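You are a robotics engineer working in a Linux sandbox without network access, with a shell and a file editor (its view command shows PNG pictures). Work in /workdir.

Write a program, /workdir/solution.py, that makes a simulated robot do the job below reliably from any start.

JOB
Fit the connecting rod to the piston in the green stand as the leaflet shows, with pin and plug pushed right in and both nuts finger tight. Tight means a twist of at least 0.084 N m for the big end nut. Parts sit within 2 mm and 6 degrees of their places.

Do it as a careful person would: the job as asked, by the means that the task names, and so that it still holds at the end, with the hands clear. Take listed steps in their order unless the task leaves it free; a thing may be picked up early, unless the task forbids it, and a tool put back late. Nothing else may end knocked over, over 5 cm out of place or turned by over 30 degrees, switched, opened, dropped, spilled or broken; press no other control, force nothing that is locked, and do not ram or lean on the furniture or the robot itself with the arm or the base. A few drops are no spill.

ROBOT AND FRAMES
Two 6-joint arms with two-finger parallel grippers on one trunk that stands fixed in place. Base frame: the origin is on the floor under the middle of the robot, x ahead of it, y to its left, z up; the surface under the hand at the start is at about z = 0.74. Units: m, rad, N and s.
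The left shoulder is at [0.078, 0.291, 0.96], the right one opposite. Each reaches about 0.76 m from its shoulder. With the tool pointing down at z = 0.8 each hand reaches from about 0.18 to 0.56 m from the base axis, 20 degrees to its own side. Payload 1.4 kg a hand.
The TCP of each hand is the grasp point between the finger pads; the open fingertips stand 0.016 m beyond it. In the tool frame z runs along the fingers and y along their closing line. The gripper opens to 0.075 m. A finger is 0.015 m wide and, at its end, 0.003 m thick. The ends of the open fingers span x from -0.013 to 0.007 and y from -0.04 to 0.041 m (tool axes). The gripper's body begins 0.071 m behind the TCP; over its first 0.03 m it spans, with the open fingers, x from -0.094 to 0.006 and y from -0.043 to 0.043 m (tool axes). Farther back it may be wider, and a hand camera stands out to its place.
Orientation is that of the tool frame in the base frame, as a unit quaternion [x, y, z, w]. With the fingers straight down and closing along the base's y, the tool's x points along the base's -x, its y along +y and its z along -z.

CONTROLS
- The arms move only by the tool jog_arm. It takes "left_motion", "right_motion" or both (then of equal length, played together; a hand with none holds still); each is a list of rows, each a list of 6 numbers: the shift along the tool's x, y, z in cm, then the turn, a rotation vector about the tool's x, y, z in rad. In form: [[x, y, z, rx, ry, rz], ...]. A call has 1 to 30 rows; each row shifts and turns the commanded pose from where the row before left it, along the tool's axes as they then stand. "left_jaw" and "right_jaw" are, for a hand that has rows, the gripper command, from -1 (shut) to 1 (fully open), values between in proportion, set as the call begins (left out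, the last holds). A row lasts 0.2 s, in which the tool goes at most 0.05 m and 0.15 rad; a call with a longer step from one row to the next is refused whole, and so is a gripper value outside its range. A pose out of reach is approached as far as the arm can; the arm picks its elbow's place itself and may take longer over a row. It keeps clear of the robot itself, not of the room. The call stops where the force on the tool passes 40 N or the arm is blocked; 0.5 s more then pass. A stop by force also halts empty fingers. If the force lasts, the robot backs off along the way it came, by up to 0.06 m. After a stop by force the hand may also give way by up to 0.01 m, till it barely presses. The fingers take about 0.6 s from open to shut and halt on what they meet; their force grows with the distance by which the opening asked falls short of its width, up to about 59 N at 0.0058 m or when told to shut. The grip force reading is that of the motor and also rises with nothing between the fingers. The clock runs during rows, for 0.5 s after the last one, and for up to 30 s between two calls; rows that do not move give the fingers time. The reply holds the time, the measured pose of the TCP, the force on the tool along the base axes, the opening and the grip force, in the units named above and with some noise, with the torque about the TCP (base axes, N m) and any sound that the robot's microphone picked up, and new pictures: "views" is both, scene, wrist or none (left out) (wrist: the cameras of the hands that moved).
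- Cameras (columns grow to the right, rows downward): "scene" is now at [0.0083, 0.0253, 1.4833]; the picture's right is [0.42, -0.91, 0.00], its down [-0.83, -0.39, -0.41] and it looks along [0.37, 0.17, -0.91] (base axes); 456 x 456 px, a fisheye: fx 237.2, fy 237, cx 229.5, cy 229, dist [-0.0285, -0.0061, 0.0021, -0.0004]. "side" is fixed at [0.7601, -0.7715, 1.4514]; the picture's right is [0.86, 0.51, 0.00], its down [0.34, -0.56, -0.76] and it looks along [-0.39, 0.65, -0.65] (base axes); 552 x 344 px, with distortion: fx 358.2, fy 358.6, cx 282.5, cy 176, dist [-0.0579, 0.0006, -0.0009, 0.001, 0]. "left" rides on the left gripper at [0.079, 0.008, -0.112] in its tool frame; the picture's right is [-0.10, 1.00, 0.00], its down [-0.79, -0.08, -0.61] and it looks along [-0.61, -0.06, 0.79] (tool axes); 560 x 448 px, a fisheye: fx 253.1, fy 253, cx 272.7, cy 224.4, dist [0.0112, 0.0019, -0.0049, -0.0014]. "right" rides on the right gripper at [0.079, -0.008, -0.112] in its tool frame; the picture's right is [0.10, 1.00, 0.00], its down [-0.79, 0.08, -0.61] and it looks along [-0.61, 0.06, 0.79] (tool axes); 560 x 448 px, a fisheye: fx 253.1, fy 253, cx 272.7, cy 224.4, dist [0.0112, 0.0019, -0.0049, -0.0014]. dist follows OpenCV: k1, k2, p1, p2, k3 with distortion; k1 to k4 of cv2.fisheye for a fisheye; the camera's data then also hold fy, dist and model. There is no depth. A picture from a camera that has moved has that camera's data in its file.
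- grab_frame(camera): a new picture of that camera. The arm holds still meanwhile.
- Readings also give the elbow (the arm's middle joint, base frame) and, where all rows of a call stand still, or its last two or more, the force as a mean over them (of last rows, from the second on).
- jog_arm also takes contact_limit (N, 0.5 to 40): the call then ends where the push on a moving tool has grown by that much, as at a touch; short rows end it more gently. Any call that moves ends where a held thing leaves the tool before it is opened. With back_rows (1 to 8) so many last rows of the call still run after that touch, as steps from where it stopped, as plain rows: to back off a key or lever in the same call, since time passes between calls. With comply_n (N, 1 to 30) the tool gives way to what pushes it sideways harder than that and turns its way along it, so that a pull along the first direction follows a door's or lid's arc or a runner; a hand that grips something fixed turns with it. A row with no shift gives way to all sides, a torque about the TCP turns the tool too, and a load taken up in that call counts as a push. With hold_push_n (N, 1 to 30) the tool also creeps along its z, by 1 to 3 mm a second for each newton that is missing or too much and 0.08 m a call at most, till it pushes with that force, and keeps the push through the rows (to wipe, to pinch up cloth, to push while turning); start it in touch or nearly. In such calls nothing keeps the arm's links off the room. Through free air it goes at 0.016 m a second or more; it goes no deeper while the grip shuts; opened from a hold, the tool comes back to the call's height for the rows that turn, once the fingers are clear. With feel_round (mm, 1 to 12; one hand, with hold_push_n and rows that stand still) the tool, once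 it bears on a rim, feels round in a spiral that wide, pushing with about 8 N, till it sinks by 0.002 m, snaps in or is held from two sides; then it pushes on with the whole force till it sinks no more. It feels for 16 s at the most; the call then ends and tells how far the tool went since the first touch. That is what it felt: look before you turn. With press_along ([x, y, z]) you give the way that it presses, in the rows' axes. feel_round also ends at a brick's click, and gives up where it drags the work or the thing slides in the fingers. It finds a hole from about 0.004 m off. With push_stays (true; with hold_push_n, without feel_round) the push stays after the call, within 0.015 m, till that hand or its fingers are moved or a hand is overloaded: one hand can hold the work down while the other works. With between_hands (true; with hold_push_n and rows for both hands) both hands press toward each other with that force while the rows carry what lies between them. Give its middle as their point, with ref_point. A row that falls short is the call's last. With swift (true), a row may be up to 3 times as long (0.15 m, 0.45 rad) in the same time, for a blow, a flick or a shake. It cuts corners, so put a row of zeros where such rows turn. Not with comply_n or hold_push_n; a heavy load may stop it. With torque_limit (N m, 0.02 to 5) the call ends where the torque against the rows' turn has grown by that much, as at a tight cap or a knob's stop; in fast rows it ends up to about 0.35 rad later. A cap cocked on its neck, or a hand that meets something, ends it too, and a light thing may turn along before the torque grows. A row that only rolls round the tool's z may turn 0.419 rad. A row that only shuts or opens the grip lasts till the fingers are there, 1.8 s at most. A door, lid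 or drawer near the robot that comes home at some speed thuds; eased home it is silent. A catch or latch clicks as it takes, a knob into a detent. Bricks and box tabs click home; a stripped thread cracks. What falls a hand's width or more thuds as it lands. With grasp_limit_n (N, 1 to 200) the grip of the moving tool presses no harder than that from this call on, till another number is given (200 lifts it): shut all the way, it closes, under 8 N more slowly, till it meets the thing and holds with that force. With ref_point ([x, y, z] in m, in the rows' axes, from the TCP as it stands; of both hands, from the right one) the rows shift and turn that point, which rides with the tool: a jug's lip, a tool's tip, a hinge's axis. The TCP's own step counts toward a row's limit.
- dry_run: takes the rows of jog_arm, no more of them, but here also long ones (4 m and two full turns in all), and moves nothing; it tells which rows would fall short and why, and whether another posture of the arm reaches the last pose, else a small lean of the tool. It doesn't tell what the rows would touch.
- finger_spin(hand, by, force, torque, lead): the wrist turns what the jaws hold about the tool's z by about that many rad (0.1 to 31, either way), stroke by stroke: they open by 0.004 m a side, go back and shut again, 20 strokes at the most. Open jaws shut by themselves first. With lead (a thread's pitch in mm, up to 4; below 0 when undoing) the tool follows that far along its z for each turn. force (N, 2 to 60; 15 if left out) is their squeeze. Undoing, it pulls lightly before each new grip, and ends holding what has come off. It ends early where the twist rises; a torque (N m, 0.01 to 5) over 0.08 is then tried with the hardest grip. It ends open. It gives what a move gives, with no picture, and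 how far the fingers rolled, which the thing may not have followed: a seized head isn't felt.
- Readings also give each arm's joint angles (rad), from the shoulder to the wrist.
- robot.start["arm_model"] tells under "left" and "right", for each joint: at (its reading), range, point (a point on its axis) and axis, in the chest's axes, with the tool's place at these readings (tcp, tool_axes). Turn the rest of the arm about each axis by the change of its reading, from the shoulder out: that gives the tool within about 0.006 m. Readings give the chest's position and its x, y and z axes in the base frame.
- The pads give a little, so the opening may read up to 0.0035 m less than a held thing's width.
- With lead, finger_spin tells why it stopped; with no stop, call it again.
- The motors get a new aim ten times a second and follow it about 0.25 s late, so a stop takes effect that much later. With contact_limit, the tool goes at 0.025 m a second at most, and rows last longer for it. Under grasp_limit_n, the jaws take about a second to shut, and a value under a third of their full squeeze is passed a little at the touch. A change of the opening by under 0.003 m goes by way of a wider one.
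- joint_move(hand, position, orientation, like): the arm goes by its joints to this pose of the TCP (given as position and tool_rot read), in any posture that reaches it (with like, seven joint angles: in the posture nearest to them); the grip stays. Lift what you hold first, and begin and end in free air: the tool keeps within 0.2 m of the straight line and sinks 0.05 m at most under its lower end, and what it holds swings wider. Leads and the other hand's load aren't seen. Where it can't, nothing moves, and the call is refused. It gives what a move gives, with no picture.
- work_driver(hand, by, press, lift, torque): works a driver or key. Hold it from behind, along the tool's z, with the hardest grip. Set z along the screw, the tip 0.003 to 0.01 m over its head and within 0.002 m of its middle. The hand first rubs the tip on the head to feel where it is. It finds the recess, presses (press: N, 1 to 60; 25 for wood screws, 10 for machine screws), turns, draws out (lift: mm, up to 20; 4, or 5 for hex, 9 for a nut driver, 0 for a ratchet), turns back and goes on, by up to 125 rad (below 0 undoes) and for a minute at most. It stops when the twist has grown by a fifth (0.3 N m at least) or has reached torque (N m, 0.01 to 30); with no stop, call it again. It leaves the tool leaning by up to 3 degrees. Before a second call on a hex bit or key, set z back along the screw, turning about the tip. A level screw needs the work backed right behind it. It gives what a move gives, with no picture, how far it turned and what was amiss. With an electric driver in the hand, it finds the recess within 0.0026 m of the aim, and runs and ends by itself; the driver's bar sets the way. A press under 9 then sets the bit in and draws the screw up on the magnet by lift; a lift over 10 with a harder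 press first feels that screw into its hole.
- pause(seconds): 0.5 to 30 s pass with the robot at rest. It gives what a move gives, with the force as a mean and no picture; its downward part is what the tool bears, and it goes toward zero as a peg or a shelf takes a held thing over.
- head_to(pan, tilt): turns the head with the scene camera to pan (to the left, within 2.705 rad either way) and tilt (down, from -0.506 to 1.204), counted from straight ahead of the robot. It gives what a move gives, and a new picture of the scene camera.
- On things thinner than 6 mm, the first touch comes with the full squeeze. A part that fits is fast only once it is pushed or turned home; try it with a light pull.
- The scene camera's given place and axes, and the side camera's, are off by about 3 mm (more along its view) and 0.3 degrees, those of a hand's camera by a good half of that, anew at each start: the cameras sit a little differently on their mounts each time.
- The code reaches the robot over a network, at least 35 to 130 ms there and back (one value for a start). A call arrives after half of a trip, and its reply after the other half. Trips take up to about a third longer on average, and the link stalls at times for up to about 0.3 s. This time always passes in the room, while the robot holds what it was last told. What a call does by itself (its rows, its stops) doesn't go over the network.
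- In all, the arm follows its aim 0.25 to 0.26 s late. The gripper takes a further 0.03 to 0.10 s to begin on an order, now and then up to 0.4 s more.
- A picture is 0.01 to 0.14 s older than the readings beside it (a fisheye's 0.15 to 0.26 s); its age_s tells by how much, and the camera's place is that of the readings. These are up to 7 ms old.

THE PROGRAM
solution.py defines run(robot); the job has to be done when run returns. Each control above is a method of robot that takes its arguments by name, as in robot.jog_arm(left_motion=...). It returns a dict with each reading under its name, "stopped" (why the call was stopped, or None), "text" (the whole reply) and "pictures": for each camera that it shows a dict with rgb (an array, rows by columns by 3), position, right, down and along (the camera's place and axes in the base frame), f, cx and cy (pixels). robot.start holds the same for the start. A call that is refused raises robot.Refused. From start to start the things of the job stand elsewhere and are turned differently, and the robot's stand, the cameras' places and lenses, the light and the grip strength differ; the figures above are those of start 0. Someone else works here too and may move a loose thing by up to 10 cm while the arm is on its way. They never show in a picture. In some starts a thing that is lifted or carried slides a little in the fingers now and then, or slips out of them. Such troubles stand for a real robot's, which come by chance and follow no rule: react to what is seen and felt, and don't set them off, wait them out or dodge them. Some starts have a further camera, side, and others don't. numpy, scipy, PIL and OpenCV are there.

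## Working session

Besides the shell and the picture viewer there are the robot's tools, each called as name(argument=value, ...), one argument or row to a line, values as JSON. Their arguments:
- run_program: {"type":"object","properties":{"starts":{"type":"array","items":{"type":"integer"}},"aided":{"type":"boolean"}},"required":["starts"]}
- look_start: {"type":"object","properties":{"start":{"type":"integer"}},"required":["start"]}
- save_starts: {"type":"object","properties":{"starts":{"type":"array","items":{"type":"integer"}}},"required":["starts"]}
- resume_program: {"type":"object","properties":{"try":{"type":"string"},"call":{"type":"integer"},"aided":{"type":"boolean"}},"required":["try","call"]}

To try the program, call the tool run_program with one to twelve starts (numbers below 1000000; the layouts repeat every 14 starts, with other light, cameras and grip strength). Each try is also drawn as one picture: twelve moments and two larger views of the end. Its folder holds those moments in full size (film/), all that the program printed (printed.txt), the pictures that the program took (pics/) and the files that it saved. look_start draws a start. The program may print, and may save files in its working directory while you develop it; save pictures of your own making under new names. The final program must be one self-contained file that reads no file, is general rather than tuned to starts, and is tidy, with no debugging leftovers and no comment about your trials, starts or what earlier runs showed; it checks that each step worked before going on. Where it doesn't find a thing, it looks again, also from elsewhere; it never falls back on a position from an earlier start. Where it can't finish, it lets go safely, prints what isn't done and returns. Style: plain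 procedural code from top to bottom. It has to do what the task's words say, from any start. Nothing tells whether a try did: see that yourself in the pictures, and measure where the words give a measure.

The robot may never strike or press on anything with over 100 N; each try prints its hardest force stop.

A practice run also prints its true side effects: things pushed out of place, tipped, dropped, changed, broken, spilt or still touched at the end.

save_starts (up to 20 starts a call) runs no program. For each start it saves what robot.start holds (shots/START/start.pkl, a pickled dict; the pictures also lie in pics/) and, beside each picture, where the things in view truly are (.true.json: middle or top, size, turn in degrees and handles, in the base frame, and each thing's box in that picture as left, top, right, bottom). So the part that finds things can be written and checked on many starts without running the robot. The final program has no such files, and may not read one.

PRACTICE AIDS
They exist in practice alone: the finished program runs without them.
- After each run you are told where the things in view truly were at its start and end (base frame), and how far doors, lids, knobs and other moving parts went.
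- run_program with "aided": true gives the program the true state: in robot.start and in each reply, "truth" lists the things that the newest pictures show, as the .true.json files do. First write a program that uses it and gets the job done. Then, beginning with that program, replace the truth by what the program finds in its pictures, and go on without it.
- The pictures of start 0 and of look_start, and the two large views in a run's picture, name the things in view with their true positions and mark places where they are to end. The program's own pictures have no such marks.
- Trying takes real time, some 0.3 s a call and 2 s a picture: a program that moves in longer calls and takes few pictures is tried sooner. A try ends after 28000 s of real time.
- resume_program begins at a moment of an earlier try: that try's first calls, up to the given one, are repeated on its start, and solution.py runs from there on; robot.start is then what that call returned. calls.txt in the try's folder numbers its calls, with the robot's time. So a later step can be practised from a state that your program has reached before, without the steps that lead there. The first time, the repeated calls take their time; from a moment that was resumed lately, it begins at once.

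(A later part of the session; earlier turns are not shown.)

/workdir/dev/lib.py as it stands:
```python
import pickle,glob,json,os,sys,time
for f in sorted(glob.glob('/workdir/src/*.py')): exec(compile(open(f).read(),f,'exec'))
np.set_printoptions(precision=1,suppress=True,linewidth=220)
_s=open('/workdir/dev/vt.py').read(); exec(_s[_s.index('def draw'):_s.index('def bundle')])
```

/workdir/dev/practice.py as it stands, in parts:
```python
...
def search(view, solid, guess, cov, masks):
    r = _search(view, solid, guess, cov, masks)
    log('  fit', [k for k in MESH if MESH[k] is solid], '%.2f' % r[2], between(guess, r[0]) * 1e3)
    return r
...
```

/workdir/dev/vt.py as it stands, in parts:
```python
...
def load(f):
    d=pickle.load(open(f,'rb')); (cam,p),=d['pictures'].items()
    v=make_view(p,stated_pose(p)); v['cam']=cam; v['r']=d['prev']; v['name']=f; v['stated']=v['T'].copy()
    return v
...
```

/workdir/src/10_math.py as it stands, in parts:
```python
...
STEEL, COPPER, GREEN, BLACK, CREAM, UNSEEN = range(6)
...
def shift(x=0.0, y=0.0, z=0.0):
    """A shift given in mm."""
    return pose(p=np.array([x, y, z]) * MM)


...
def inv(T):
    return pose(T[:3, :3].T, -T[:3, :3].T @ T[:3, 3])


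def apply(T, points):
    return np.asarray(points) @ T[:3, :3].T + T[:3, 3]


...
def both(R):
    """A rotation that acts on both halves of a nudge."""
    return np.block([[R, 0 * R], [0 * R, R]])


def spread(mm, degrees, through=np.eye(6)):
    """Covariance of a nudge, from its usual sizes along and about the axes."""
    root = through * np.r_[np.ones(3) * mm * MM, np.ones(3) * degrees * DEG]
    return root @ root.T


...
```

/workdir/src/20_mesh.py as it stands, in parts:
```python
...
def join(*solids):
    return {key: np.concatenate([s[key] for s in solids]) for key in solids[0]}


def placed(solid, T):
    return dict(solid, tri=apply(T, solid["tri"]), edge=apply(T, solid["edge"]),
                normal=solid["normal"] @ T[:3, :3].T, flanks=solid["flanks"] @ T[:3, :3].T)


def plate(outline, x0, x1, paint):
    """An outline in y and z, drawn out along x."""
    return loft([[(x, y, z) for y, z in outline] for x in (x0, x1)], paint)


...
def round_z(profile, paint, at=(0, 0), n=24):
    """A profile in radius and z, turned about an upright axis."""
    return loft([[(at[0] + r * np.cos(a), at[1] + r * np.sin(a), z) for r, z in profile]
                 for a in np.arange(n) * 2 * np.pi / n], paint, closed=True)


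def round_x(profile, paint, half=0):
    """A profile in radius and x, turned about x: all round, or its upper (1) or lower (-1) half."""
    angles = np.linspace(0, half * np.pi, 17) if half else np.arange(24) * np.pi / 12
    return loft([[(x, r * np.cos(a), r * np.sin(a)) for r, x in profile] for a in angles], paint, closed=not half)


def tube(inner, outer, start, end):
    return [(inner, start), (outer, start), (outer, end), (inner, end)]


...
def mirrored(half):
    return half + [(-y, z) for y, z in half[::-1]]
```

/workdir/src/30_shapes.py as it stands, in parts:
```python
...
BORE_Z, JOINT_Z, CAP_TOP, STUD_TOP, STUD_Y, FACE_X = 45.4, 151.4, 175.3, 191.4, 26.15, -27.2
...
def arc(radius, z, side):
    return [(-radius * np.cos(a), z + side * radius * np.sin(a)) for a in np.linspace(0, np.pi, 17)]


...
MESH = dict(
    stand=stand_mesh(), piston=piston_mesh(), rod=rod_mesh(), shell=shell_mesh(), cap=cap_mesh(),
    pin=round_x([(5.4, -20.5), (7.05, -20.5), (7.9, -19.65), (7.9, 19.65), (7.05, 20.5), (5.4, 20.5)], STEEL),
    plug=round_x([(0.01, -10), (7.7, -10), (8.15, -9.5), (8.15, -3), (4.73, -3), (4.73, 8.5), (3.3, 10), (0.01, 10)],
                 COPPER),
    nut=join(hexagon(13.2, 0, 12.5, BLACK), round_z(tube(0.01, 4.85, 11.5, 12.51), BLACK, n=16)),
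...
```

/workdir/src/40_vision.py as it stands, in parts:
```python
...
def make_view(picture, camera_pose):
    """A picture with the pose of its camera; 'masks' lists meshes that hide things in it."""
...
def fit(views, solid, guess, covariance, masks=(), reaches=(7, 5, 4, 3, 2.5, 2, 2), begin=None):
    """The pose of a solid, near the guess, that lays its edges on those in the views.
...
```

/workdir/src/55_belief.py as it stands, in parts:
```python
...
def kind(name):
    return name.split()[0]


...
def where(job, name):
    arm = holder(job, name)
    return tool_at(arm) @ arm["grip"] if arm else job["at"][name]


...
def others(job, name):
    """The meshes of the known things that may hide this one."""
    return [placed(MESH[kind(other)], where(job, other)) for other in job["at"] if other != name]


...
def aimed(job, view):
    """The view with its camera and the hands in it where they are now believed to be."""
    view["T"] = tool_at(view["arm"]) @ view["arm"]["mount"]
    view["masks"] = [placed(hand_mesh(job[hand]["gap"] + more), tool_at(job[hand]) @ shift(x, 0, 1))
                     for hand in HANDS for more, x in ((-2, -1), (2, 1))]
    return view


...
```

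```bash
cd /workdir; grep "^\[\(301\|303\|321\|338\|340\|351\) " runs/023_start0/log.txt | grep fit; python3 dev/pv.py 023_start0 303 321 340 351 names=stand,rod,cap,nut_1 zoom=cap m=32 size=560x440 cols=2
```

```text
[301 530s 329s]   fit ['stand'] 0.75 [-0.1 -0.9 -0.4 -1.5  0.7 -0.7]
[301 530s 329s]   fit ['piston'] 0.83 [ 0.8 -0.2 -2.1 -0.2  0.8  0.1]
[301 530s 329s]   fit ['rod'] 0.72 [ 0.4  0.4  0.3  0.7  0.6 -0.3]
[301 530s 329s]   fit ['cap'] 0.79 [-0.  -0.   0.  -1.1 -1.5 -1.2]
[303 533s 335s]   fit ['stand'] 0.73 [ 0.7  1.2  0.   1.  -0.7  1.3]
[303 533s 335s]   fit ['piston'] 0.79 [ 1.2  0.6 -1.7  1.4 -0.2  0.2]
[303 533s 335s]   fit ['rod'] 0.70 [-0.5  0.9  1.2  1.7  0.1  1.5]
[303 533s 335s]   fit ['cap'] 0.76 [ 0.1  0.  -0.   2.  -0.8  1.9]
[321 564s 390s]   fit ['stand'] 0.73 [-0.8 -1.6  0.2 -0.9  1.1 -2.3]
[321 564s 390s]   fit ['piston'] 0.66 [ 0.5 -0.6 -1.1 -0.9  0.6 -0.6]
[321 564s 390s]   fit ['rod'] 0.67 [-0.7 -0.   0.6 -0.3  0.5 -0.2]
[338 601s 435s]   fit ['stand'] 0.74 [-0.3 -0.7 -0.8 -0.4  1.4 -0.4]
[338 601s 435s]   fit ['piston'] 0.77 [ 1.3 -0.  -2.4  0.2  0.3 -0.1]
[338 601s 435s]   fit ['rod'] 0.73 [-0.7  0.4  0.8  1.   0.6  1.1]
[338 601s 435s]   fit ['nut'] 0.67 [ -0.5   0.1  -1.7  -0.7 -56.5   0.2]
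[340 604s 440s]   fit ['stand'] 0.71 [ 1.1 -2.1 -0.1 -1.7 -0.8 -1.6]
[340 604s 440s]   fit ['piston'] 0.77 [ 1.4 -0.9 -1.9 -1.1 -0.2 -0.4]
[340 604s 440s]   fit ['rod'] 0.71 [-1.  -0.   1.5 -0.1  0.2 -0.2]
[340 604s 440s]   fit ['nut'] 0.67 [-0.  -0.   0.1 -0.1  0.3 -1. ]
[351 617s 466s]   fit ['stand'] 0.69 [-0.3  1.1 -0.1  0.8  0.4  1.4]
[351 617s 466s]   fit ['piston'] 0.76 [ 0.2  0.2 -1.2  0.4  1.   0.1]
[351 617s 466s]   fit ['rod'] 0.67 [-0.3  0.4  0.3  0.4  0.   0.6]
```

View /workdir/v/a.png

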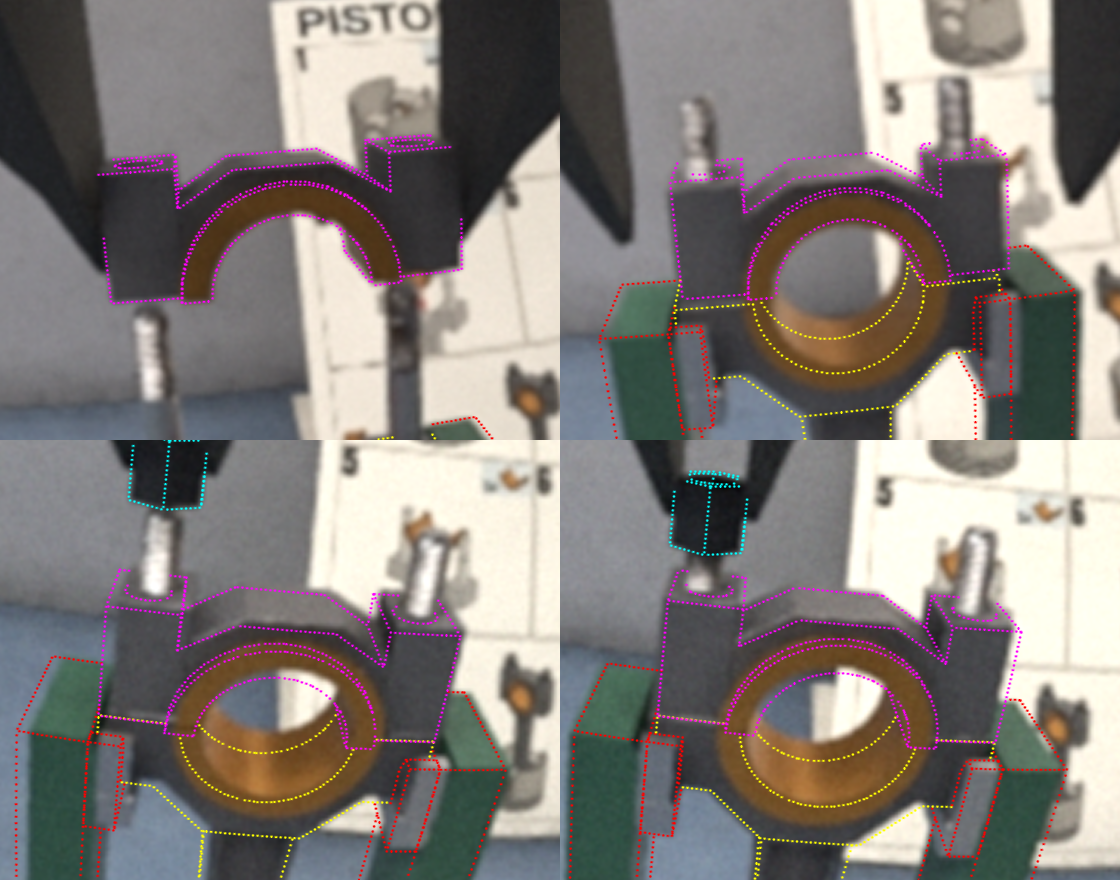

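```bash
cd /workdir; cat > dev/t13.py <<'E'
exec(open('/workdir/dev/lib.py').read())
log=print
def V(d,n):
    P=pickle.load(open(f'runs/{d}/p{int(n):04d}.pkl','rb')); job=P['job']; hand=list(P['pictures'])[0]
    v=make_view(P['pictures'][hand],None); v['arm']=job[hand]; return job,aimed(job,v)
mouth=placed(round_x(tube(0.01, 9.11, FACE_X - 0.02, FACE_X + .1), STEEL), shift(z=BORE_Z))
studs=placed(join(*[round_z([(0.01, 130), (3.8, 130), (3.8, 145), (2.8, 146), (0.01, 146)], STEEL, (0, y), 12) for y in (-STUD_Y, STUD_Y)]),shift(z=BORE_Z))
big=placed(plate(mirrored([(33, 106), (33, 90.3), (21.2, 90.3), (10.15, 79.6)]) + arc(17.23, 106, -1),-9.1,9.1,STEEL),shift(z=BORE_Z))
M=dict(piston=MESH['piston'],mouth=mouth,big=big,cap=placed(MESH['cap'],shift(z=JOINT_Z)),shell=placed(MESH['shell'],shift(z=JOINT_Z)),studs=studs)
for d,ns,ks in (('016_start0',(16,18,20,22,24,26,28,30),'piston mouth'),('016_start0',(146,),'piston mouth big'),('016_start2',(194,),'piston mouth big'),('022_start0',(227,233),'piston mouth'),('022_start0',(250,),'piston big studs'),('022_start0',(283,),'big shell studs'),('021_start0',(257,259,272),'piston mouth big studs'),('023_start0',(321,338,340,351),'big cap shell studs')):
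    for n in ns:
        job,v=V(d,n); S=job['at']['stand']; held=[placed(MESH[kind(h)],where(job,h)) for h in [v['arm']['holds']] if h]
        S,_,s=search(v,MESH['stand'],S,spread(8 if n<20 else 2,1),others(job,'stand'))
        eye=apply(inv(S),v['T'][:3,3])*1e3; out=[]
        for k in ks.split():
            masks=[placed(MESH['stand'],S)]+held+([placed(big,S)] if k=='shell' else [])
            T,_,s=fit([v],M[k],S,spread([.001,1,2],.001,both(S[:3,:3])),masks); out.append('%s %s %.2f'%(k,(inv(S)@T)[1:3,3]*1e3,s))
        print(d,n,eye.round(),*out)
E
python3 dev/t13.py
```

```text
016_start0 16 [-220.   58.  269.] piston [-0.1 -0. ] 0.72 mouth [-0.   0.3] 0.41
016_start0 18 [-193.   -7.  195.] piston [ 0.1 -0. ] 0.69 mouth [0.1 0.1] 0.64
016_start0 20 [-123.  137.  248.] piston [-0.2 -0.2] 0.72 mouth [0.3 3.2] 0.64
016_start0 22 [-163.  148.  112.] piston [0.2 0. ] 0.66 mouth [0.  0.1] 0.71
016_start0 24 [-190.  -26.  180.] piston [0.1 0. ] 0.73 mouth [0.1 0.2] 0.67
016_start0 26 [-197.  -22.  100.] piston [-0. -0.] 0.75 mouth [0.2 0.1] 0.70
016_start0 28 [-153.   75.  253.] piston [-0.2 -0.3] 0.73 mouth [0.9 3.9] 0.55
016_start0 30 [-203.   71.  124.] piston [-0. -0.] 0.73 mouth [0.  0.1] 0.73
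016_start0 146 [-191.   16.   61.] piston [0.  0.1] 0.59 mouth [ 0.2 -0.3] 0.69 big [ 0.2 -0.4] 0.71
016_start2 194 [-189.   20.  100.] piston [-0.1  0.2] 0.52 mouth [1.4 0.1] 0.74 big [ 0.3 -0.4] 0.67
022_start0 227 [-195.   -6.   69.] piston [0.3 0. ] 0.59 mouth [-0.2 -0. ] 0.67
022_start0 233 [-217.   -4.   67.] piston [0.5 0.1] 0.59 mouth [ 0.5 -0. ] 0.75
022_start0 250 [-157.   -9.  248.] piston [0.2 0.6] 0.60 big [-0.3 -0.4] 0.63 studs [-0.2  0.2] 0.60
022_start0 283 [-189.  -10.  204.] big [ 0.1 -0.6] 0.42 shell [ 0.  -0.1] 0.84 studs [-0.1 -0.4] 0.63
021_start0 257 [-176.  -38.  178.] piston [-0.3  0. ] 0.55 mouth [-0.2  1.3] 0.44 big [-0.3 -0.3] 0.68 studs [-0.3 -0.6] 0.71
021_start0 259 [-175.  -38.  157.] piston [-0.3 -0. ] 0.52 mouth [-1.6  0.3] 0.68 big [-0.2 -0.2] 0.77 studs [-0.2 -0.3] 0.66
021_start0 272 [-209.  -39.  172.] piston [-0.2 -0.3] 0.55 mouth [-1.3  0.2] 0.73 big [-0.2 -0.5] 0.72 studs [0.1 0.6] 0.52
023_start0 321 [-174.   13.  212.] big [ 0.3 -0.6] 0.35 cap [-0.1  0.3] 0.67 shell [ 0.2 -0. ] 0.74 studs [ 0.3 -0.1] 0.68
023_start0 338 [-144.   17.  238.] big [ 0.4 -0.5] 0.37 cap [-0.   0.4] 0.58 shell [0.2 0.1] 0.65 studs [0.3 0.1] 0.51
023_start0 340 [-143.   18.  234.] big [ 0.4 -0.5] 0.37 cap [-0.   0.4] 0.58 shell [0.1 0.1] 0.66 studs [0.2 0.3] 0.48
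023_start0 351 [-142.   20.  222.] big [ 0.2 -0.7] 0.35 cap [-0.2  0.4] 0.62 shell [0.1 0. ] 0.69 studs [0.1 0.1] 0.64
```

```bash
cd /workdir; ls; wc -l src/*; cat dev/build.sh; cat src/10_math* src/50_arm*
```

```text
dev
old
pics
runs
shots
solution.py
src
start0
v
  105 src/10_math.py
   70 src/20_mesh.py
   86 src/30_shapes.py
  231 src/40_vision.py
  107 src/45_spot.py
  126 src/50_arm.py
  144 src/55_belief.py
  236 src/60_motion.py
  193 src/70_find.py
  183 src/80_pick.py
  205 src/90_fit.py
 1686 total
#!/bin/bash
cd /workdir; cat src/*.py "$@" > solution.py; python3 -c "import ast;ast.parse(open('solution.py').read())" && wc -l solution.py
import itertools

import cv2
import numpy as np
from scipy.spatial.transform import Rotation

HANDS = ("left", "right")
MM = 0.001
DEG = np.pi / 180
BENCH = 0.74
EX, EY, EZ = np.eye(3)
STEEL, COPPER, GREEN, BLACK, CREAM, UNSEEN = range(6)


# ---------------------------------------------------------------- poses

def unit(v):
    v = np.asarray(v, float)
    return v / (np.linalg.norm(v, axis=-1, keepdims=True) + 1e-12)


def norm(v):
    return np.linalg.norm(v, axis=-1)


def skew(v):
    return np.cross(np.eye(3), np.asarray(v, float)[..., None, :])


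def rot(vector):
    angle, K = norm(vector)[..., None, None], skew(unit(vector))
    return np.eye(3) + np.sin(angle) * K + (1 - np.cos(angle)) * K @ K


def rotvec(R):
    return Rotation.from_matrix(R).as_rotvec()


def pose(R=np.eye(3), p=(0, 0, 0)):
    T = np.zeros(np.broadcast_shapes(np.shape(R)[:-2], np.shape(p)[:-1]) + (4, 4))
    T[..., :3, :3], T[..., :3, 3], T[..., 3, 3] = R, p, 1
    return T


def shift(x=0.0, y=0.0, z=0.0):
    """A shift given in mm."""
    return pose(p=np.array([x, y, z]) * MM)


def turn(vector, about=np.zeros(3)):
    R = rot(vector)
    return pose(R, about - R @ about)


def inv(T):
    return pose(T[:3, :3].T, -T[:3, :3].T @ T[:3, 3])


def apply(T, points):
    return np.asarray(points) @ T[:3, :3].T + T[:3, 3]


def square(M):
    """The rotation nearest to M."""
    u, _, vt = np.linalg.svd(M)
    return u @ vt


def nudge(T, d):
    """T shifted by d[:3] and turned by d[3:] about its own origin, both in base axes."""
    return pose(rot(d[..., 3:]) @ T[..., :3, :3], T[..., :3, 3] + d[..., :3])


def between(A, B):
    """The d for which nudge(A, d) is B."""
    return np.r_[B[:3, 3] - A[:3, 3], rotvec(B[:3, :3] @ A[:3, :3].T)]


def blend(A, B, share):
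    return nudge(A, share * between(A, B))


def carried(lever):
    """Takes a nudge about one point to the same nudge told about a point that lies a lever away."""
    A = np.zeros(lever.shape[:-1] + (6, 6)) + np.eye(6)
    A[..., :3, 3:] = -skew(lever)
    return A


def both(R):
    """A rotation that acts on both halves of a nudge."""
    return np.block([[R, 0 * R], [0 * R, R]])


def spread(mm, degrees, through=np.eye(6)):
    """Covariance of a nudge, from its usual sizes along and about the axes."""
    root = through * np.r_[np.ones(3) * mm * MM, np.ones(3) * degrees * DEG]
    return root @ root.T


def tool_axes(heading, lean, roll=0.0):
    """Fingers that lean from straight down toward a heading; the camera trails below them."""
    return rot(EZ * heading) @ rot(-EY * lean) @ np.diag([-1.0, 1, -1]) @ rot(EZ * roll)


# ---------------------------------------------------------------- the arms' geometry

# What an arm's joint angles may be off by, as usual value and spread: per joint a part that wanders as it turns,
# an offset, a scale and an offset that shows only in its play; then a nudge of the hand and one of the whole arm.
ERROR_MEAN = np.r_[np.zeros(13), 2, 2.5, np.zeros(21)] * 1e-3
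ERROR_SPREAD = np.r_[0.5, 0.4, 0.6, 1, 1, 1, 20, 20, 20, 35, 35, 45, [2] * 6, [0.7] * 6,
                     [1.5] * 3, [4] * 3, [7] * 3, [20] * 3] * 1e-3

# Per joint: N m for each rad that the motor trails its command, rad of flex for each N m, rad of play, and rad by
# which it comes to rest off its aim.
STIFFNESS = np.array([80, 80, 80, 10, 10, 10])
FLEX = np.array([1.3, 0.9, 0.5, 4, 3, 2]) * 1e-3
PLAY = np.array([2.4, 2.4, 2.4, 3, 2.8, 1.6]) * 1e-3
JITTER = np.array([4, 3, 5, 4, 3, 4]) * 1e-3
MOTORS = [0, 1, 3, 4, 5, 6]
WEIGHT = dict(rod=3.0, cap=1.4)


def make_arm(start, hand):
    """Link lengths and joint limits, with the joints counted alike on both arms."""
    model = start["arm_model"][hand]
    point = np.array(model["point"])[MOTORS] + start["chest position"]
    axis = np.array(model["axis"])[MOTORS]
    tool = pose(square(np.array(model["tool_axes"]).T), np.add(model["tcp"], start["chest position"]))
    wrist = point[4] + axis[4] * ((point[5] - point[4]) @ axis[4])
    arm = dict(hand=hand, base=np.r_[point[0, :2], point[1, 2]], wrist=apply(inv(tool), wrist),
               links=[norm((point[1] - point[0])[:2]), norm(point[2] - point[1]), norm(point[3] - point[2]),
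                      norm(wrist - point[3])], limits=np.zeros((6, 2)))
    q = ideal_joints(arm, tool)[0]
    sense = np.sign((skeleton(arm, q)[2] * axis).sum(1))
    room = np.array(model["range"])[MOTORS] - np.array(model["at"])[MOTORS, None]
    arm["limits"] = np.sort(q[:, None] + sense[:, None] * room, axis=1)
    arm["limits"][2, 0] = 0.2
    arm.update(q=q, sense=sense, zeros=[], error=ERROR_MEAN.copy(), friction=np.zeros((2, 6)), holds=None,
               command=read_pose(start, hand))
    return arm


def skeleton(arm, q):
    """Tool poses as read, joint places and joint axes, for joint angles of any leading shape."""
    q = np.asarray(q)[..., None]
    out = np.cos(q[..., 0, :]) * EX + np.sin(q[..., 0, :]) * EY
    side = np.cross(EZ, out)
    places = [arm["base"] + 0 * out, arm["base"] + arm["links"][0] * out]
    for i in (1, 2, 3):
        pitch = q[..., 1:i + 1, :].sum(-2)
        link = np.sin(pitch) * out + np.cos(pitch) * EZ
        places.append(places[-1] + arm["links"][i] * link)
    under = np.cross(side, link)
    z = np.cos(q[..., 4, :]) * link - np.sin(q[..., 4, :]) * side
    x = np.cos(q[..., 5, :]) * under + np.sin(q[..., 5, :]) * np.cross(z, under)
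    R = np.stack([x, np.cross(z, x), z], -1)
    return (pose(R, places[-1] - R @ arm["wrist"]), np.stack(places + places[-1:], -2),
            np.stack([EZ + 0 * out, side, side, side, under, z], -2))


def ideal_joints(arm, T):
    """Joint angles for tool poses as read, and the angle to spare at the nearest limit (below 0: out of reach)."""
    inset, upper, fore, last = arm["links"]
    wrist = T[..., :3, 3] + T[..., :3, :3] @ arm["wrist"] - arm["base"]
    out = unit(wrist * [1, 1, 0])
    side = np.cross(EZ, out)
    x, z = T[..., :3, 0], T[..., :3, 2]
    swing = np.arcsin(np.clip(-(z * side).sum(-1), -1, 1))
    pitch = np.pi - np.arctan2((z * out).sum(-1), -z[..., 2])
    under = np.cos(pitch)[..., None] * out - np.sin(pitch)[..., None] * EZ
    roll = np.arctan2((x * np.cross(z, under)).sum(-1), (x * under).sum(-1))
    r = norm(wrist[..., :2]) - inset - last * np.sin(pitch)
    h = wrist[..., 2] - last * np.cos(pitch)
    stretch = (r * r + h * h - upper ** 2 - fore ** 2) / (2 * upper * fore)
    elbow = np.arccos(np.clip(stretch, -1, 1))
    lift = np.arctan2(r, h) - np.arctan2(fore * np.sin(elbow), upper + fore * np.cos(elbow))
    q = np.stack([np.arctan2(out[..., 1], out[..., 0]), lift, elbow, pitch - lift - elbow, swing, roll], -1)
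    return q, np.minimum(q - arm["limits"][:, 0], arm["limits"][:, 1] - q).min(-1)


def statics(arm, q):
    """The tool's pose as read, how each joint nudges it, and the torque of the arm's weight on each joint."""
    T, places, axes = skeleton(arm, q)
    rates = np.concatenate([np.cross(axes, T[..., None, :3, 3] - places), axes], -1).swapaxes(-1, -2)
    grip = T[..., None, :3, :] @ [-0.04, 0, -0.08, 1]
    centres = np.concatenate([(places[..., :5, :] + places[..., 1:, :]) / 2, grip], -2)
    borne = np.triu(np.ones((6, 6))) * [0, 14.7, 9.8, 4.4, 3.4, 5.9]
    moment = borne @ centres - borne.sum(1)[:, None] * places
    return T, rates, (np.cross(moment, -EZ) * axes).sum(-1)


def error_rates(arm, q):
    """The ideal tool pose, and how each of the arm's errors nudges the true one away from it."""
    T, rates, _ = statics(arm, q)
    factors = [np.ones(6), np.ones(6), q - [0, 0.8, 1.2, 0.5, 0, 0], arm["slack"]]
    return T, np.concatenate([*(rates * f[..., None, :] for f in factors), both(T[..., :3, :3]),
                              carried(T[..., :3, 3] - arm["base"])], -1)


def tool_at(arm, q=None):
    """The true pose of the tool, now or at other joint angles."""
    T, rates = error_rates(arm, arm["q"] if q is None else q)
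    return nudge(T, rates @ arm["error"])


def joints_for(arm, T):
    """The joint angles at which the tool truly has these poses, and the angle to spare."""
    q, spare = ideal_joints(arm, T)
    for _ in range(3):
        q, spare = ideal_joints(arm, nudge(T, -error_rates(arm, q)[1] @ arm["error"]))
    return q, spare


def windup(arm, q, lag):
    """How far motors that trail their commands by a lag run ahead of their joints, and how slack their gears are."""
    torque = STIFFNESS * lag - 1.3 * statics(arm, q)[2]
    taken = np.tanh(torque / 0.2)
    return FLEX * torque + PLAY * taken, 1 - taken ** 2


def command_for(arm, q, way, torque=0.0):
    """The tool pose to command for joint angles, allowing for the friction of each joint's way, load and torque."""
    _, rates, weight = statics(arm, q)
    band = np.array([5, 6, 10, 10, 9.5, 10.5]) + np.array([0, 1.8, 0.9, 6.4, 10, 0]) * np.abs(weight)
    band = band + np.where(way > 0, *arm["friction"])
    torque = torque + WEIGHT.get(arm["holds"], 0) * rates[..., 2, :]
    lag = (band * way + [0, -1.5, -2.5, 0, 0, 0]) * 1e-3 + (torque + 0.12 * np.abs(torque) * way) / STIFFNESS
    return skeleton(arm, np.clip(q + lag + windup(arm, q, lag)[0], *(arm["limits"] + [0.01, -0.01]).T))[0]
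```

```bash
cd /workdir; cat src/55_belief* src/60_motion*
```

```text
# ---------------------------------------------------------------- what is known, and how well
# One covariance covers the errors of both arms and a nudge of every thing. The stand sets the frame.

THINGS = ("stand", "piston", "rod", "pin", "plug", "shell", "cap", "nut 1", "nut 2", "block")


class Unfinished(Exception):
    """A step did not work."""


def slot(name):
    """Where an arm or a thing sits in the covariance."""
    n = len(ERROR_MEAN)
    if name in HANDS:
        return slice(n * HANDS.index(name), n * HANDS.index(name) + n)
    return slice(2 * n + 6 * THINGS.index(name), 2 * n + 6 * THINGS.index(name) + 6)


def kind(name):
    return name.split()[0]


def read_pose(reply, hand):
    return pose(Rotation.from_quat(reply[hand + "_tool_rot"]).as_matrix(), reply[hand + "_position"])


def wander(job, arm, kept):
    """Of each joint's wandering error, keep this share and let the rest be unknown again."""
    at = slot(arm["hand"]).start + np.arange(6)
    arm["error"][:6] *= kept
    job["cov"][at] *= kept[:, None]
    job["cov"][:, at] *= kept
    job["cov"][at, at] += (1 - kept ** 2) * ERROR_SPREAD[:6] ** 2


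def motor_angles(arm, reply):
    """The motors' angles from their own readings and from the tool's, which are rounded in different ways."""
    by_tool = ideal_joints(arm, read_pose(reply, arm["hand"]))[0]
    direct = arm["sense"] * np.array(reply[arm["hand"] + "_joint angles"])[MOTORS]
    if not arm["zeros"] or np.abs(by_tool - arm["q"]).max() > 0.05:
        arm["zeros"].append(by_tool - direct)
    rates = statics(arm, by_tool)[1] * np.repeat([4, 0.6], 3)[:, None]
    return by_tool + np.linalg.solve(rates.T @ rates + np.eye(6), direct + np.mean(arm["zeros"], 0) - by_tool)


def take_readings(job, reply):
    for hand in HANDS:
        arm = job[hand]
        arm["read"], arm["gap"] = read_pose(reply, hand), reply[hand + "_finger_gap"] / MM
        motors = motor_angles(arm, reply)
        arm["lag"] = ideal_joints(arm, arm["command"])[0] - motors
        ahead, arm["slack"] = windup(arm, motors, arm["lag"])
        turned = motors - ahead - arm["q"]
        turned[0] *= np.clip((turned[0] / 0.004) ** 2, 0.25, 1)  # the first joint rests in its play and reads unsteadily
        wander(job, arm, np.exp(-np.abs(turned) / 0.15))
        arm["q"] = arm["q"] + turned


def make_job(robot):
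    variance = np.r_[ERROR_SPREAD, ERROR_SPREAD, np.zeros(6 * len(THINGS))] ** 2
    job = dict(robot=robot, cov=np.diag(variance), at={}, furniture=[], fitted=[], fallen=[], racked=["pin", "plug"],
               random=np.random.default_rng(0))
    for hand in HANDS:
        job[hand] = make_arm(robot.start, hand)
        job[hand]["mount"] = inv(read_pose(robot.start, hand)) @ stated_pose(robot.start["pictures"][hand])
    take_readings(job, robot.start)
    return job


def holder(job, name):
    return next((job[hand] for hand in HANDS if job[hand]["holds"] == name), None)


def where(job, name):
    arm = holder(job, name)
    return tool_at(arm) @ arm["grip"] if arm else job["at"][name]


def believe(job, name, T, covariance):
    """Start afresh with a thing that no hand holds."""
    job["at"][name] = T
    job["cov"][slot(name)] = job["cov"][:, slot(name)] = 0
    job["cov"][slot(name), slot(name)] = covariance


def others(job, name):
    """The meshes of the known things that may hide this one."""
    return [placed(MESH[kind(other)], where(job, other)) for other in job["at"] if other != name]


def look(job, arm):
    """A new picture from a hand's camera."""
    picture = job["robot"].grab_frame(camera=arm["hand"])["pictures"][arm["hand"]]
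    view = make_view(picture, tool_at(arm) @ arm["mount"])
    view["arm"] = arm
    return aimed(job, view)


def aimed(job, view):
    """The view with its camera and the hands in it where they are now believed to be."""
    view["T"] = tool_at(view["arm"]) @ view["arm"]["mount"]
    view["masks"] = [placed(hand_mesh(job[hand]["gap"] + more), tool_at(job[hand]) @ shift(x, 0, 1))
                     for hand in HANDS for more, x in ((-2, -1), (2, 1))]
    return view


def sight(job, view, name, least=0.5):
    """Fit a resting thing in a hand's picture and, if it matches, learn from that about it and the arm."""
    arm, guess, solid = aimed(job, view)["arm"], job["at"][name], MESH[kind(name)]
    T, rates = error_rates(arm, arm["q"])
    carry = carried(guess[:3, 3] - T[:3, 3])
    H = np.zeros((6, len(job["cov"])))
    H[:, slot(name)], H[:, slot(arm["hand"])] = np.eye(6), -carry @ rates
    depth = np.r_[guess[:3, 3] - view["T"][:3, 3], 0, 0, 0] * (0 if name == "stand" else 0.01)
    before = H @ job["cov"] @ H.T + spread(0.2, 0.06, carry) + np.outer(depth, depth)
    found, information, score = search(view, solid, guess, before, others(job, name))
    if score < 0.62:
        begin = search(view, solid, guess, before + spread(2.5, 0.3, carry), others(job, name))[0]
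        again = fit([view], solid, guess, before, others(job, name), (2.5, 2, 2), begin)
        found, information, score = max((found, information, score), again, key=lambda f: f[2])
    if score >= least:
        after = np.linalg.inv(np.linalg.inv(before) + information)
        gain = job["cov"] @ H.T @ np.linalg.inv(before)
        step = gain @ between(guess, found)
        job["cov"] -= gain @ (before - after) @ gain.T
        for hand in HANDS:
            job[hand]["error"] += step[slot(hand)]
        for other in job["at"]:
            job["at"][other] = nudge(job["at"][other], step[slot(other)])
    return score >= least


def sight_held(job, view, covariance):
    """Fit the held thing in its own hand's picture; the covariance is in the thing's axes."""
    arm = aimed(job, view)["arm"]
    name = arm["holds"]
    guess = where(job, name)
    axes = both(guess[:3, :3])
    found, _, score = search(view, MESH[kind(name)], guess, axes @ covariance @ axes.T, others(job, name))
    if score >= 0.4:
        arm["grip"] = inv(tool_at(arm)) @ found
    return score >= 0.4


# ---------------------------------------------------------------- keeping clear

def hand_balls(gap):
    """Balls (x, y, z, radius) that fill a gripper and its camera, in the tool's frame."""
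    balls = [(84, 0, -119, 21)] + [(x, 0, -116, 8) for x in (0, 20, 40, 60)]
    balls += [(-44, 0, z, 34) for z in (-100, -130, -160)]
    balls += [(x, y, -78, 16) for x in (-82, -57, -32, -6) for y in (-32, 0, 32)]
    for z, r, back in ((12, 1.8, -7), (4, 2, -13), (-5, 2.5, -20), (-15, 3, -27), (-29, 6, -36), (-44, 9, -46),
                       (-60, 11, -76)):
        balls += [(x, side * (gap / 2 + r), z, r) for side in (1, -1)
                  for x in np.linspace(back + r, 7 - r, 2 + -back // 18)]
    return np.array(balls) * MM


def box_balls(name):
    """Balls that fill a thing's boxes, in its own frame."""
    balls = []
    for low, high in np.array(BOXES[kind(name)], float):
        r = (high - low).min() / 2
        rows = [np.linspace(a + r, b - r, int(np.ceil((b - a) / r / 1.2 - 0.7))) for a, b in zip(low, high)]
        balls += [(*centre, r) for centre in itertools.product(*rows)]
    return np.array(balls) * MM


def load_balls(arm, gap=None):
    """The balls of a hand together with what it holds."""
    balls = hand_balls(arm["gap"] if gap is None else gap)
    if not arm["holds"]:
        return balls
    held = box_balls(arm["holds"])
    return np.vstack([balls, np.c_[apply(arm["grip"], held[:, :3]), held[:, 3]]])


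def arm_balls(arm, q, balls):
    """Centres and radii of the hand's balls and of balls along the links, at joint readings."""
    T, places = tool_at(arm, q), skeleton(arm, q)[1]
    hand = np.einsum("...ij,nj->...ni", T[..., :3, :3], balls[:, :3]) + T[..., None, :3, 3]
    share = np.linspace(0.2, 1, 5)[:, None]
    links = [places[..., [i], :] * (1 - share) + places[..., [i + 1], :] * share for i in (1, 2)]
    return np.concatenate([hand, *links, places[..., [4], :]], -2), np.r_[balls[:, 3], [0.05] * 10, 0.042]


def box_room(job, centres, radii, ignore):
    """How far balls keep from the furniture and the things that no hand holds."""
    boxes = job["furniture"] + [(T, box) for name, T in job["at"].items() for box in BOXES[kind(name)]
                                if name not in ignore and not holder(job, name)]
    room = np.ones(centres.shape[:-2])
    for T, (low, high) in boxes:
        outside = np.abs(apply(inv(T), centres) - np.add(low, high) / 2 * MM) - np.subtract(high, low) / 2 * MM
        room = np.minimum(room, (norm(np.maximum(outside, 0)) + np.minimum(outside.max(-1), 0) - radii).min(-1))
    return room


def clearance(job, arm, q, balls, ignore=()):
    """How far the arm keeps from the bench, the things on it and the other arm, at joint readings."""
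    centres, radii = arm_balls(arm, q, balls)
    room = np.minimum((centres[..., 2] - BENCH - radii).min(-1) + ("bench" in ignore),
                      box_room(job, centres, radii, ignore))
    other = job[HANDS[1 - HANDS.index(arm["hand"])]]
    for centre, radius in zip(*arm_balls(other, other["q"], load_balls(other)[:20])):
        room = np.minimum(room, (norm(centres - centre) - radii - radius - 0.03).min(-1))
    return room


def joint_line(a, b, step):
    return np.linspace(a, b, int(np.abs((b - a) * [1.4, 1.4, 1, 1, 1, 0.8]).max() / step) + 2)[1:]


def free_path(job, arm, goal, balls, margin=0.025):
    """Joint rows to the goal that keep a margin, or as much of it as the two ends allow."""
    start, random = arm["q"], job["random"]
    ends = clearance(job, arm, np.array([start, goal]), balls)
    for attempt in range(200):
        rise, stray = min(0.015 * attempt, 0.2) * random.uniform(0.3, 1, 2), min(0.006 * attempt, 0.35)
        bases = [[(start + goal) / 2], [start, goal], [start], [goal]][attempt % 4] if attempt else []
        vias = [np.clip(q + up * np.array([0, -3.2, 1.6, 1, 0, 0]) + random.normal(0, stray, 6),
                        *(arm["limits"] + [0.1, -0.1]).T) for q, up in zip(bases, rise)]
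        legs = list(itertools.pairwise([start, *vias, goal]))
        fine = np.vstack([joint_line(a, b, 0.04) for a, b in legs])
        tips = skeleton(arm, np.vstack([start, fine]))[0][:, :3, 3]
        gone = np.cumsum(norm(np.diff(tips, axis=0)))
        need = np.minimum(ends[0] + 0.25 * gone, ends[1] + 0.25 * (gone[-1] - gone)) - 0.004
        near_trunk = norm(tips[:, :2]).min() < 0.24
        if not near_trunk and (clearance(job, arm, fine, balls) >= np.minimum(need, margin)).all():
            return np.vstack([joint_line(a, b, 0.11) for a, b in legs])
    raise Unfinished("no free way for the %s arm" % arm["hand"])


# ---------------------------------------------------------------- moving

def anchor(job, arm, T):
    """Command a pose outright; rows only add to the commanded pose, which so drifts from what it is thought to be."""
    arm["command"] = T
    take_readings(job, job["robot"].joint_move(hand=arm["hand"], position=T[:3, 3].tolist(),
                                               orientation=Rotation.from_matrix(T[:3, :3]).as_quat().tolist()))


def send(job, arm, commands, gap=None, wait=0, rest=0, **options):
    """Play commanded tool poses, with still rows before and after them. False if the arm was stopped."""
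    hand, rows = arm["hand"], [[0.0] * 6] * wait
    for goal in commands:
        step = between(arm["command"], goal)
        n = int(max(norm(step[:3]) / 0.048, norm(step[3:]) / 0.145)) + 1
        for i in range(n):
            R = nudge(arm["command"], step * i / n)[:3, :3]
            rows.append(np.r_[100 * step[:3] @ R / n, step[3:] @ R / n].tolist())
        arm["command"] = goal
    rows += [[0.0] * 6] * rest
    if gap is not None:
        options[hand + "_jaw"] = float(np.clip(gap / 37.5 - 1, -1, 1))
    for first in range(0, len(rows), 30):
        reply = job["robot"].jog_arm(**{hand + "_motion": rows[first:first + 30]}, **options)
        take_readings(job, reply)
        if reply["stopped"] or "out of reach" in reply["text"]:
            anchor(job, arm, arm["read"])
            return False
    return True


def ways_along(arm, rows):
    """For each row of joint angles, the way in which each joint has last turned."""
    ways, way, last = [], np.zeros(6), arm["q"]
    for q in rows:
        way, last = np.clip(way + (q - last) / 0.002, -1, 1), q
        ways.append(way)
    return np.array(ways)


def run_joints(job, arm, rows, **options):
    """Take the joints through these angles and bring them to rest."""
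    ways = ways_along(arm, rows)
    rows, ways = np.vstack([rows, [rows[-1]] * 4]), np.vstack([ways, [ways[-1]] * 3, np.zeros(6)])
    return send(job, arm, command_for(arm, rows, ways), **options)


def follow(job, arm, poses, **options):
    """Take the tool through these true poses."""
    rows, spare = joints_for(arm, np.array(poses))
    if spare.min() < -0.12:
        raise Unfinished("the %s arm does not reach" % arm["hand"])
    return run_joints(job, arm, rows, **options)


def line(A, B, mm):
    """Poses from A to B, about so many mm apart."""
    step = between(A, B)
    n = int(max(norm(step[:3]), 0.1 * norm(step[3:])) / (mm * MM)) + 1
    return [nudge(A, step * (i + 1) / n) for i in range(n)]


def travel(job, arm, T, gap=None, exact=False):
    """Go to a true pose by a free way; exact if fine work is to follow."""
    goal, spare = joints_for(arm, T)
    if spare < -0.05:
        raise Unfinished("the %s arm does not reach" % arm["hand"])
    balls = load_balls(arm) if gap is None else np.vstack([load_balls(arm), hand_balls(gap)])
    for _ in range(3):
        rows = np.vstack([arm["q"], free_path(job, arm, goal, balls)])
        eased = goal + np.outer([0.45, 0.15, 0.04, 0], rows[-2] - goal)
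        if run_joints(job, arm, np.vstack([rows[1:-1], eased]), gap=gap):
            return anchor(job, arm, arm["command"]) if exact else None
    raise Unfinished("the %s arm was stopped on its way" % arm["hand"])


def step_joints(job, arm, steps, more=0.0, rest=1, **options):
    """Turn some joints by small angles; the others are left to their friction, which holds them still."""
    way = np.sign(steps)
    return send(job, arm, command_for(arm, arm["q"] + steps + more * way, way), rest=rest, **options)


def relax(job, arm, **options):
    """Let the arm stay where it is without pushing."""
    step_joints(job, arm, np.zeros((1, 6)), **options)


def point_rates(arm, point):
    """How each joint nudges the tool, told about a point of the tool's frame."""
    return carried(tool_at(arm)[:3, :3] @ point) @ statics(arm, arm["q"])[1]


def best_step(rates, error):
    """The turn of the few joints that best takes away a weighted error; each joint that turns adds its jitter."""
    steps = []
    for joints in (list(c) for n in (1, 2, 3) for c in itertools.combinations(range(5), n)):
        steps.append(np.zeros(6))
        steps[-1][joints] = np.linalg.solve((rates.T @ rates + 400 * np.eye(6))[joints][:, joints], (error @ rates)[joints])
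    return min(steps, key=lambda s: norm(error - rates @ s) ** 2 + ((rates * JITTER * (s != 0)) ** 2).sum() / 4 + 400 * s @ s)


def trim(job, arm, point, target, way=-EZ, along=1.2, across=1.0):
    """Bring a point of the tool to a target, to within so many mm along and across a way.

    On the way it learns the joints' friction, unless it fails, since then it may have been in touch."""
    weights = (np.eye(3) / across + np.outer(way, way) * (1 / along - 1 / across)) / MM
    friction = arm["friction"]
    for _ in range(9):
        error = weights @ (target - apply(tool_at(arm), point))
        if norm(error) < 1:
            return True
        step, q = np.clip(best_step(weights @ point_rates(arm, point)[:3], error), -0.05, 0.05), arm["q"]
        step_joints(job, arm, step[None])
        lacking = (step - (arm["q"] - q)) * np.sign(step)
        more = np.clip(600 * lacking, np.where(lacking > 0.6 * np.abs(step), 2.5, -4), 4)
        arm["friction"] = np.clip(arm["friction"] + more * np.array([step > 0, step < 0]), -10, 16)
    arm["friction"] = friction
    return False


def lower(job, arm, point, mm):
    """Lower a point of the tool by the shoulder alone, which adds no sideways jitter."""
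    step = np.eye(6)[1] * -mm * MM / point_rates(arm, point)[2, 1]
    step_joints(job, arm, np.linspace(0, 1, int(abs(mm) / 2.5) + 2)[1:, None] * step)


def bear(job, arm, poses, point, loads, **options):
    """Go through true poses while bearing with a load (force and torque, base axes) at a point of the tool."""
    torque = np.array(loads) @ point_rates(arm, point)
    q = joints_for(arm, np.array(poses))[0]
    return send(job, arm, command_for(arm, q, np.tanh((q - arm["q"] + torque / STIFFNESS) / 0.01), torque), **options)


def set_gap(job, arm, gap, **options):
    """Open or shut the fingers with the arm at rest."""
    relax(job, arm, gap=gap, rest=5, **options)


def rest_pose(arm):
    side = 1 if arm["hand"] == "left" else -1
    return tool_at(arm, np.array([0.95 * side, 0.05, 1.5, 1.35, 0, 0]))


def park(job, arm):
    if norm(between(tool_at(arm), rest_pose(arm))[:3]) > 0.03:
        travel(job, arm, rest_pose(arm))
```

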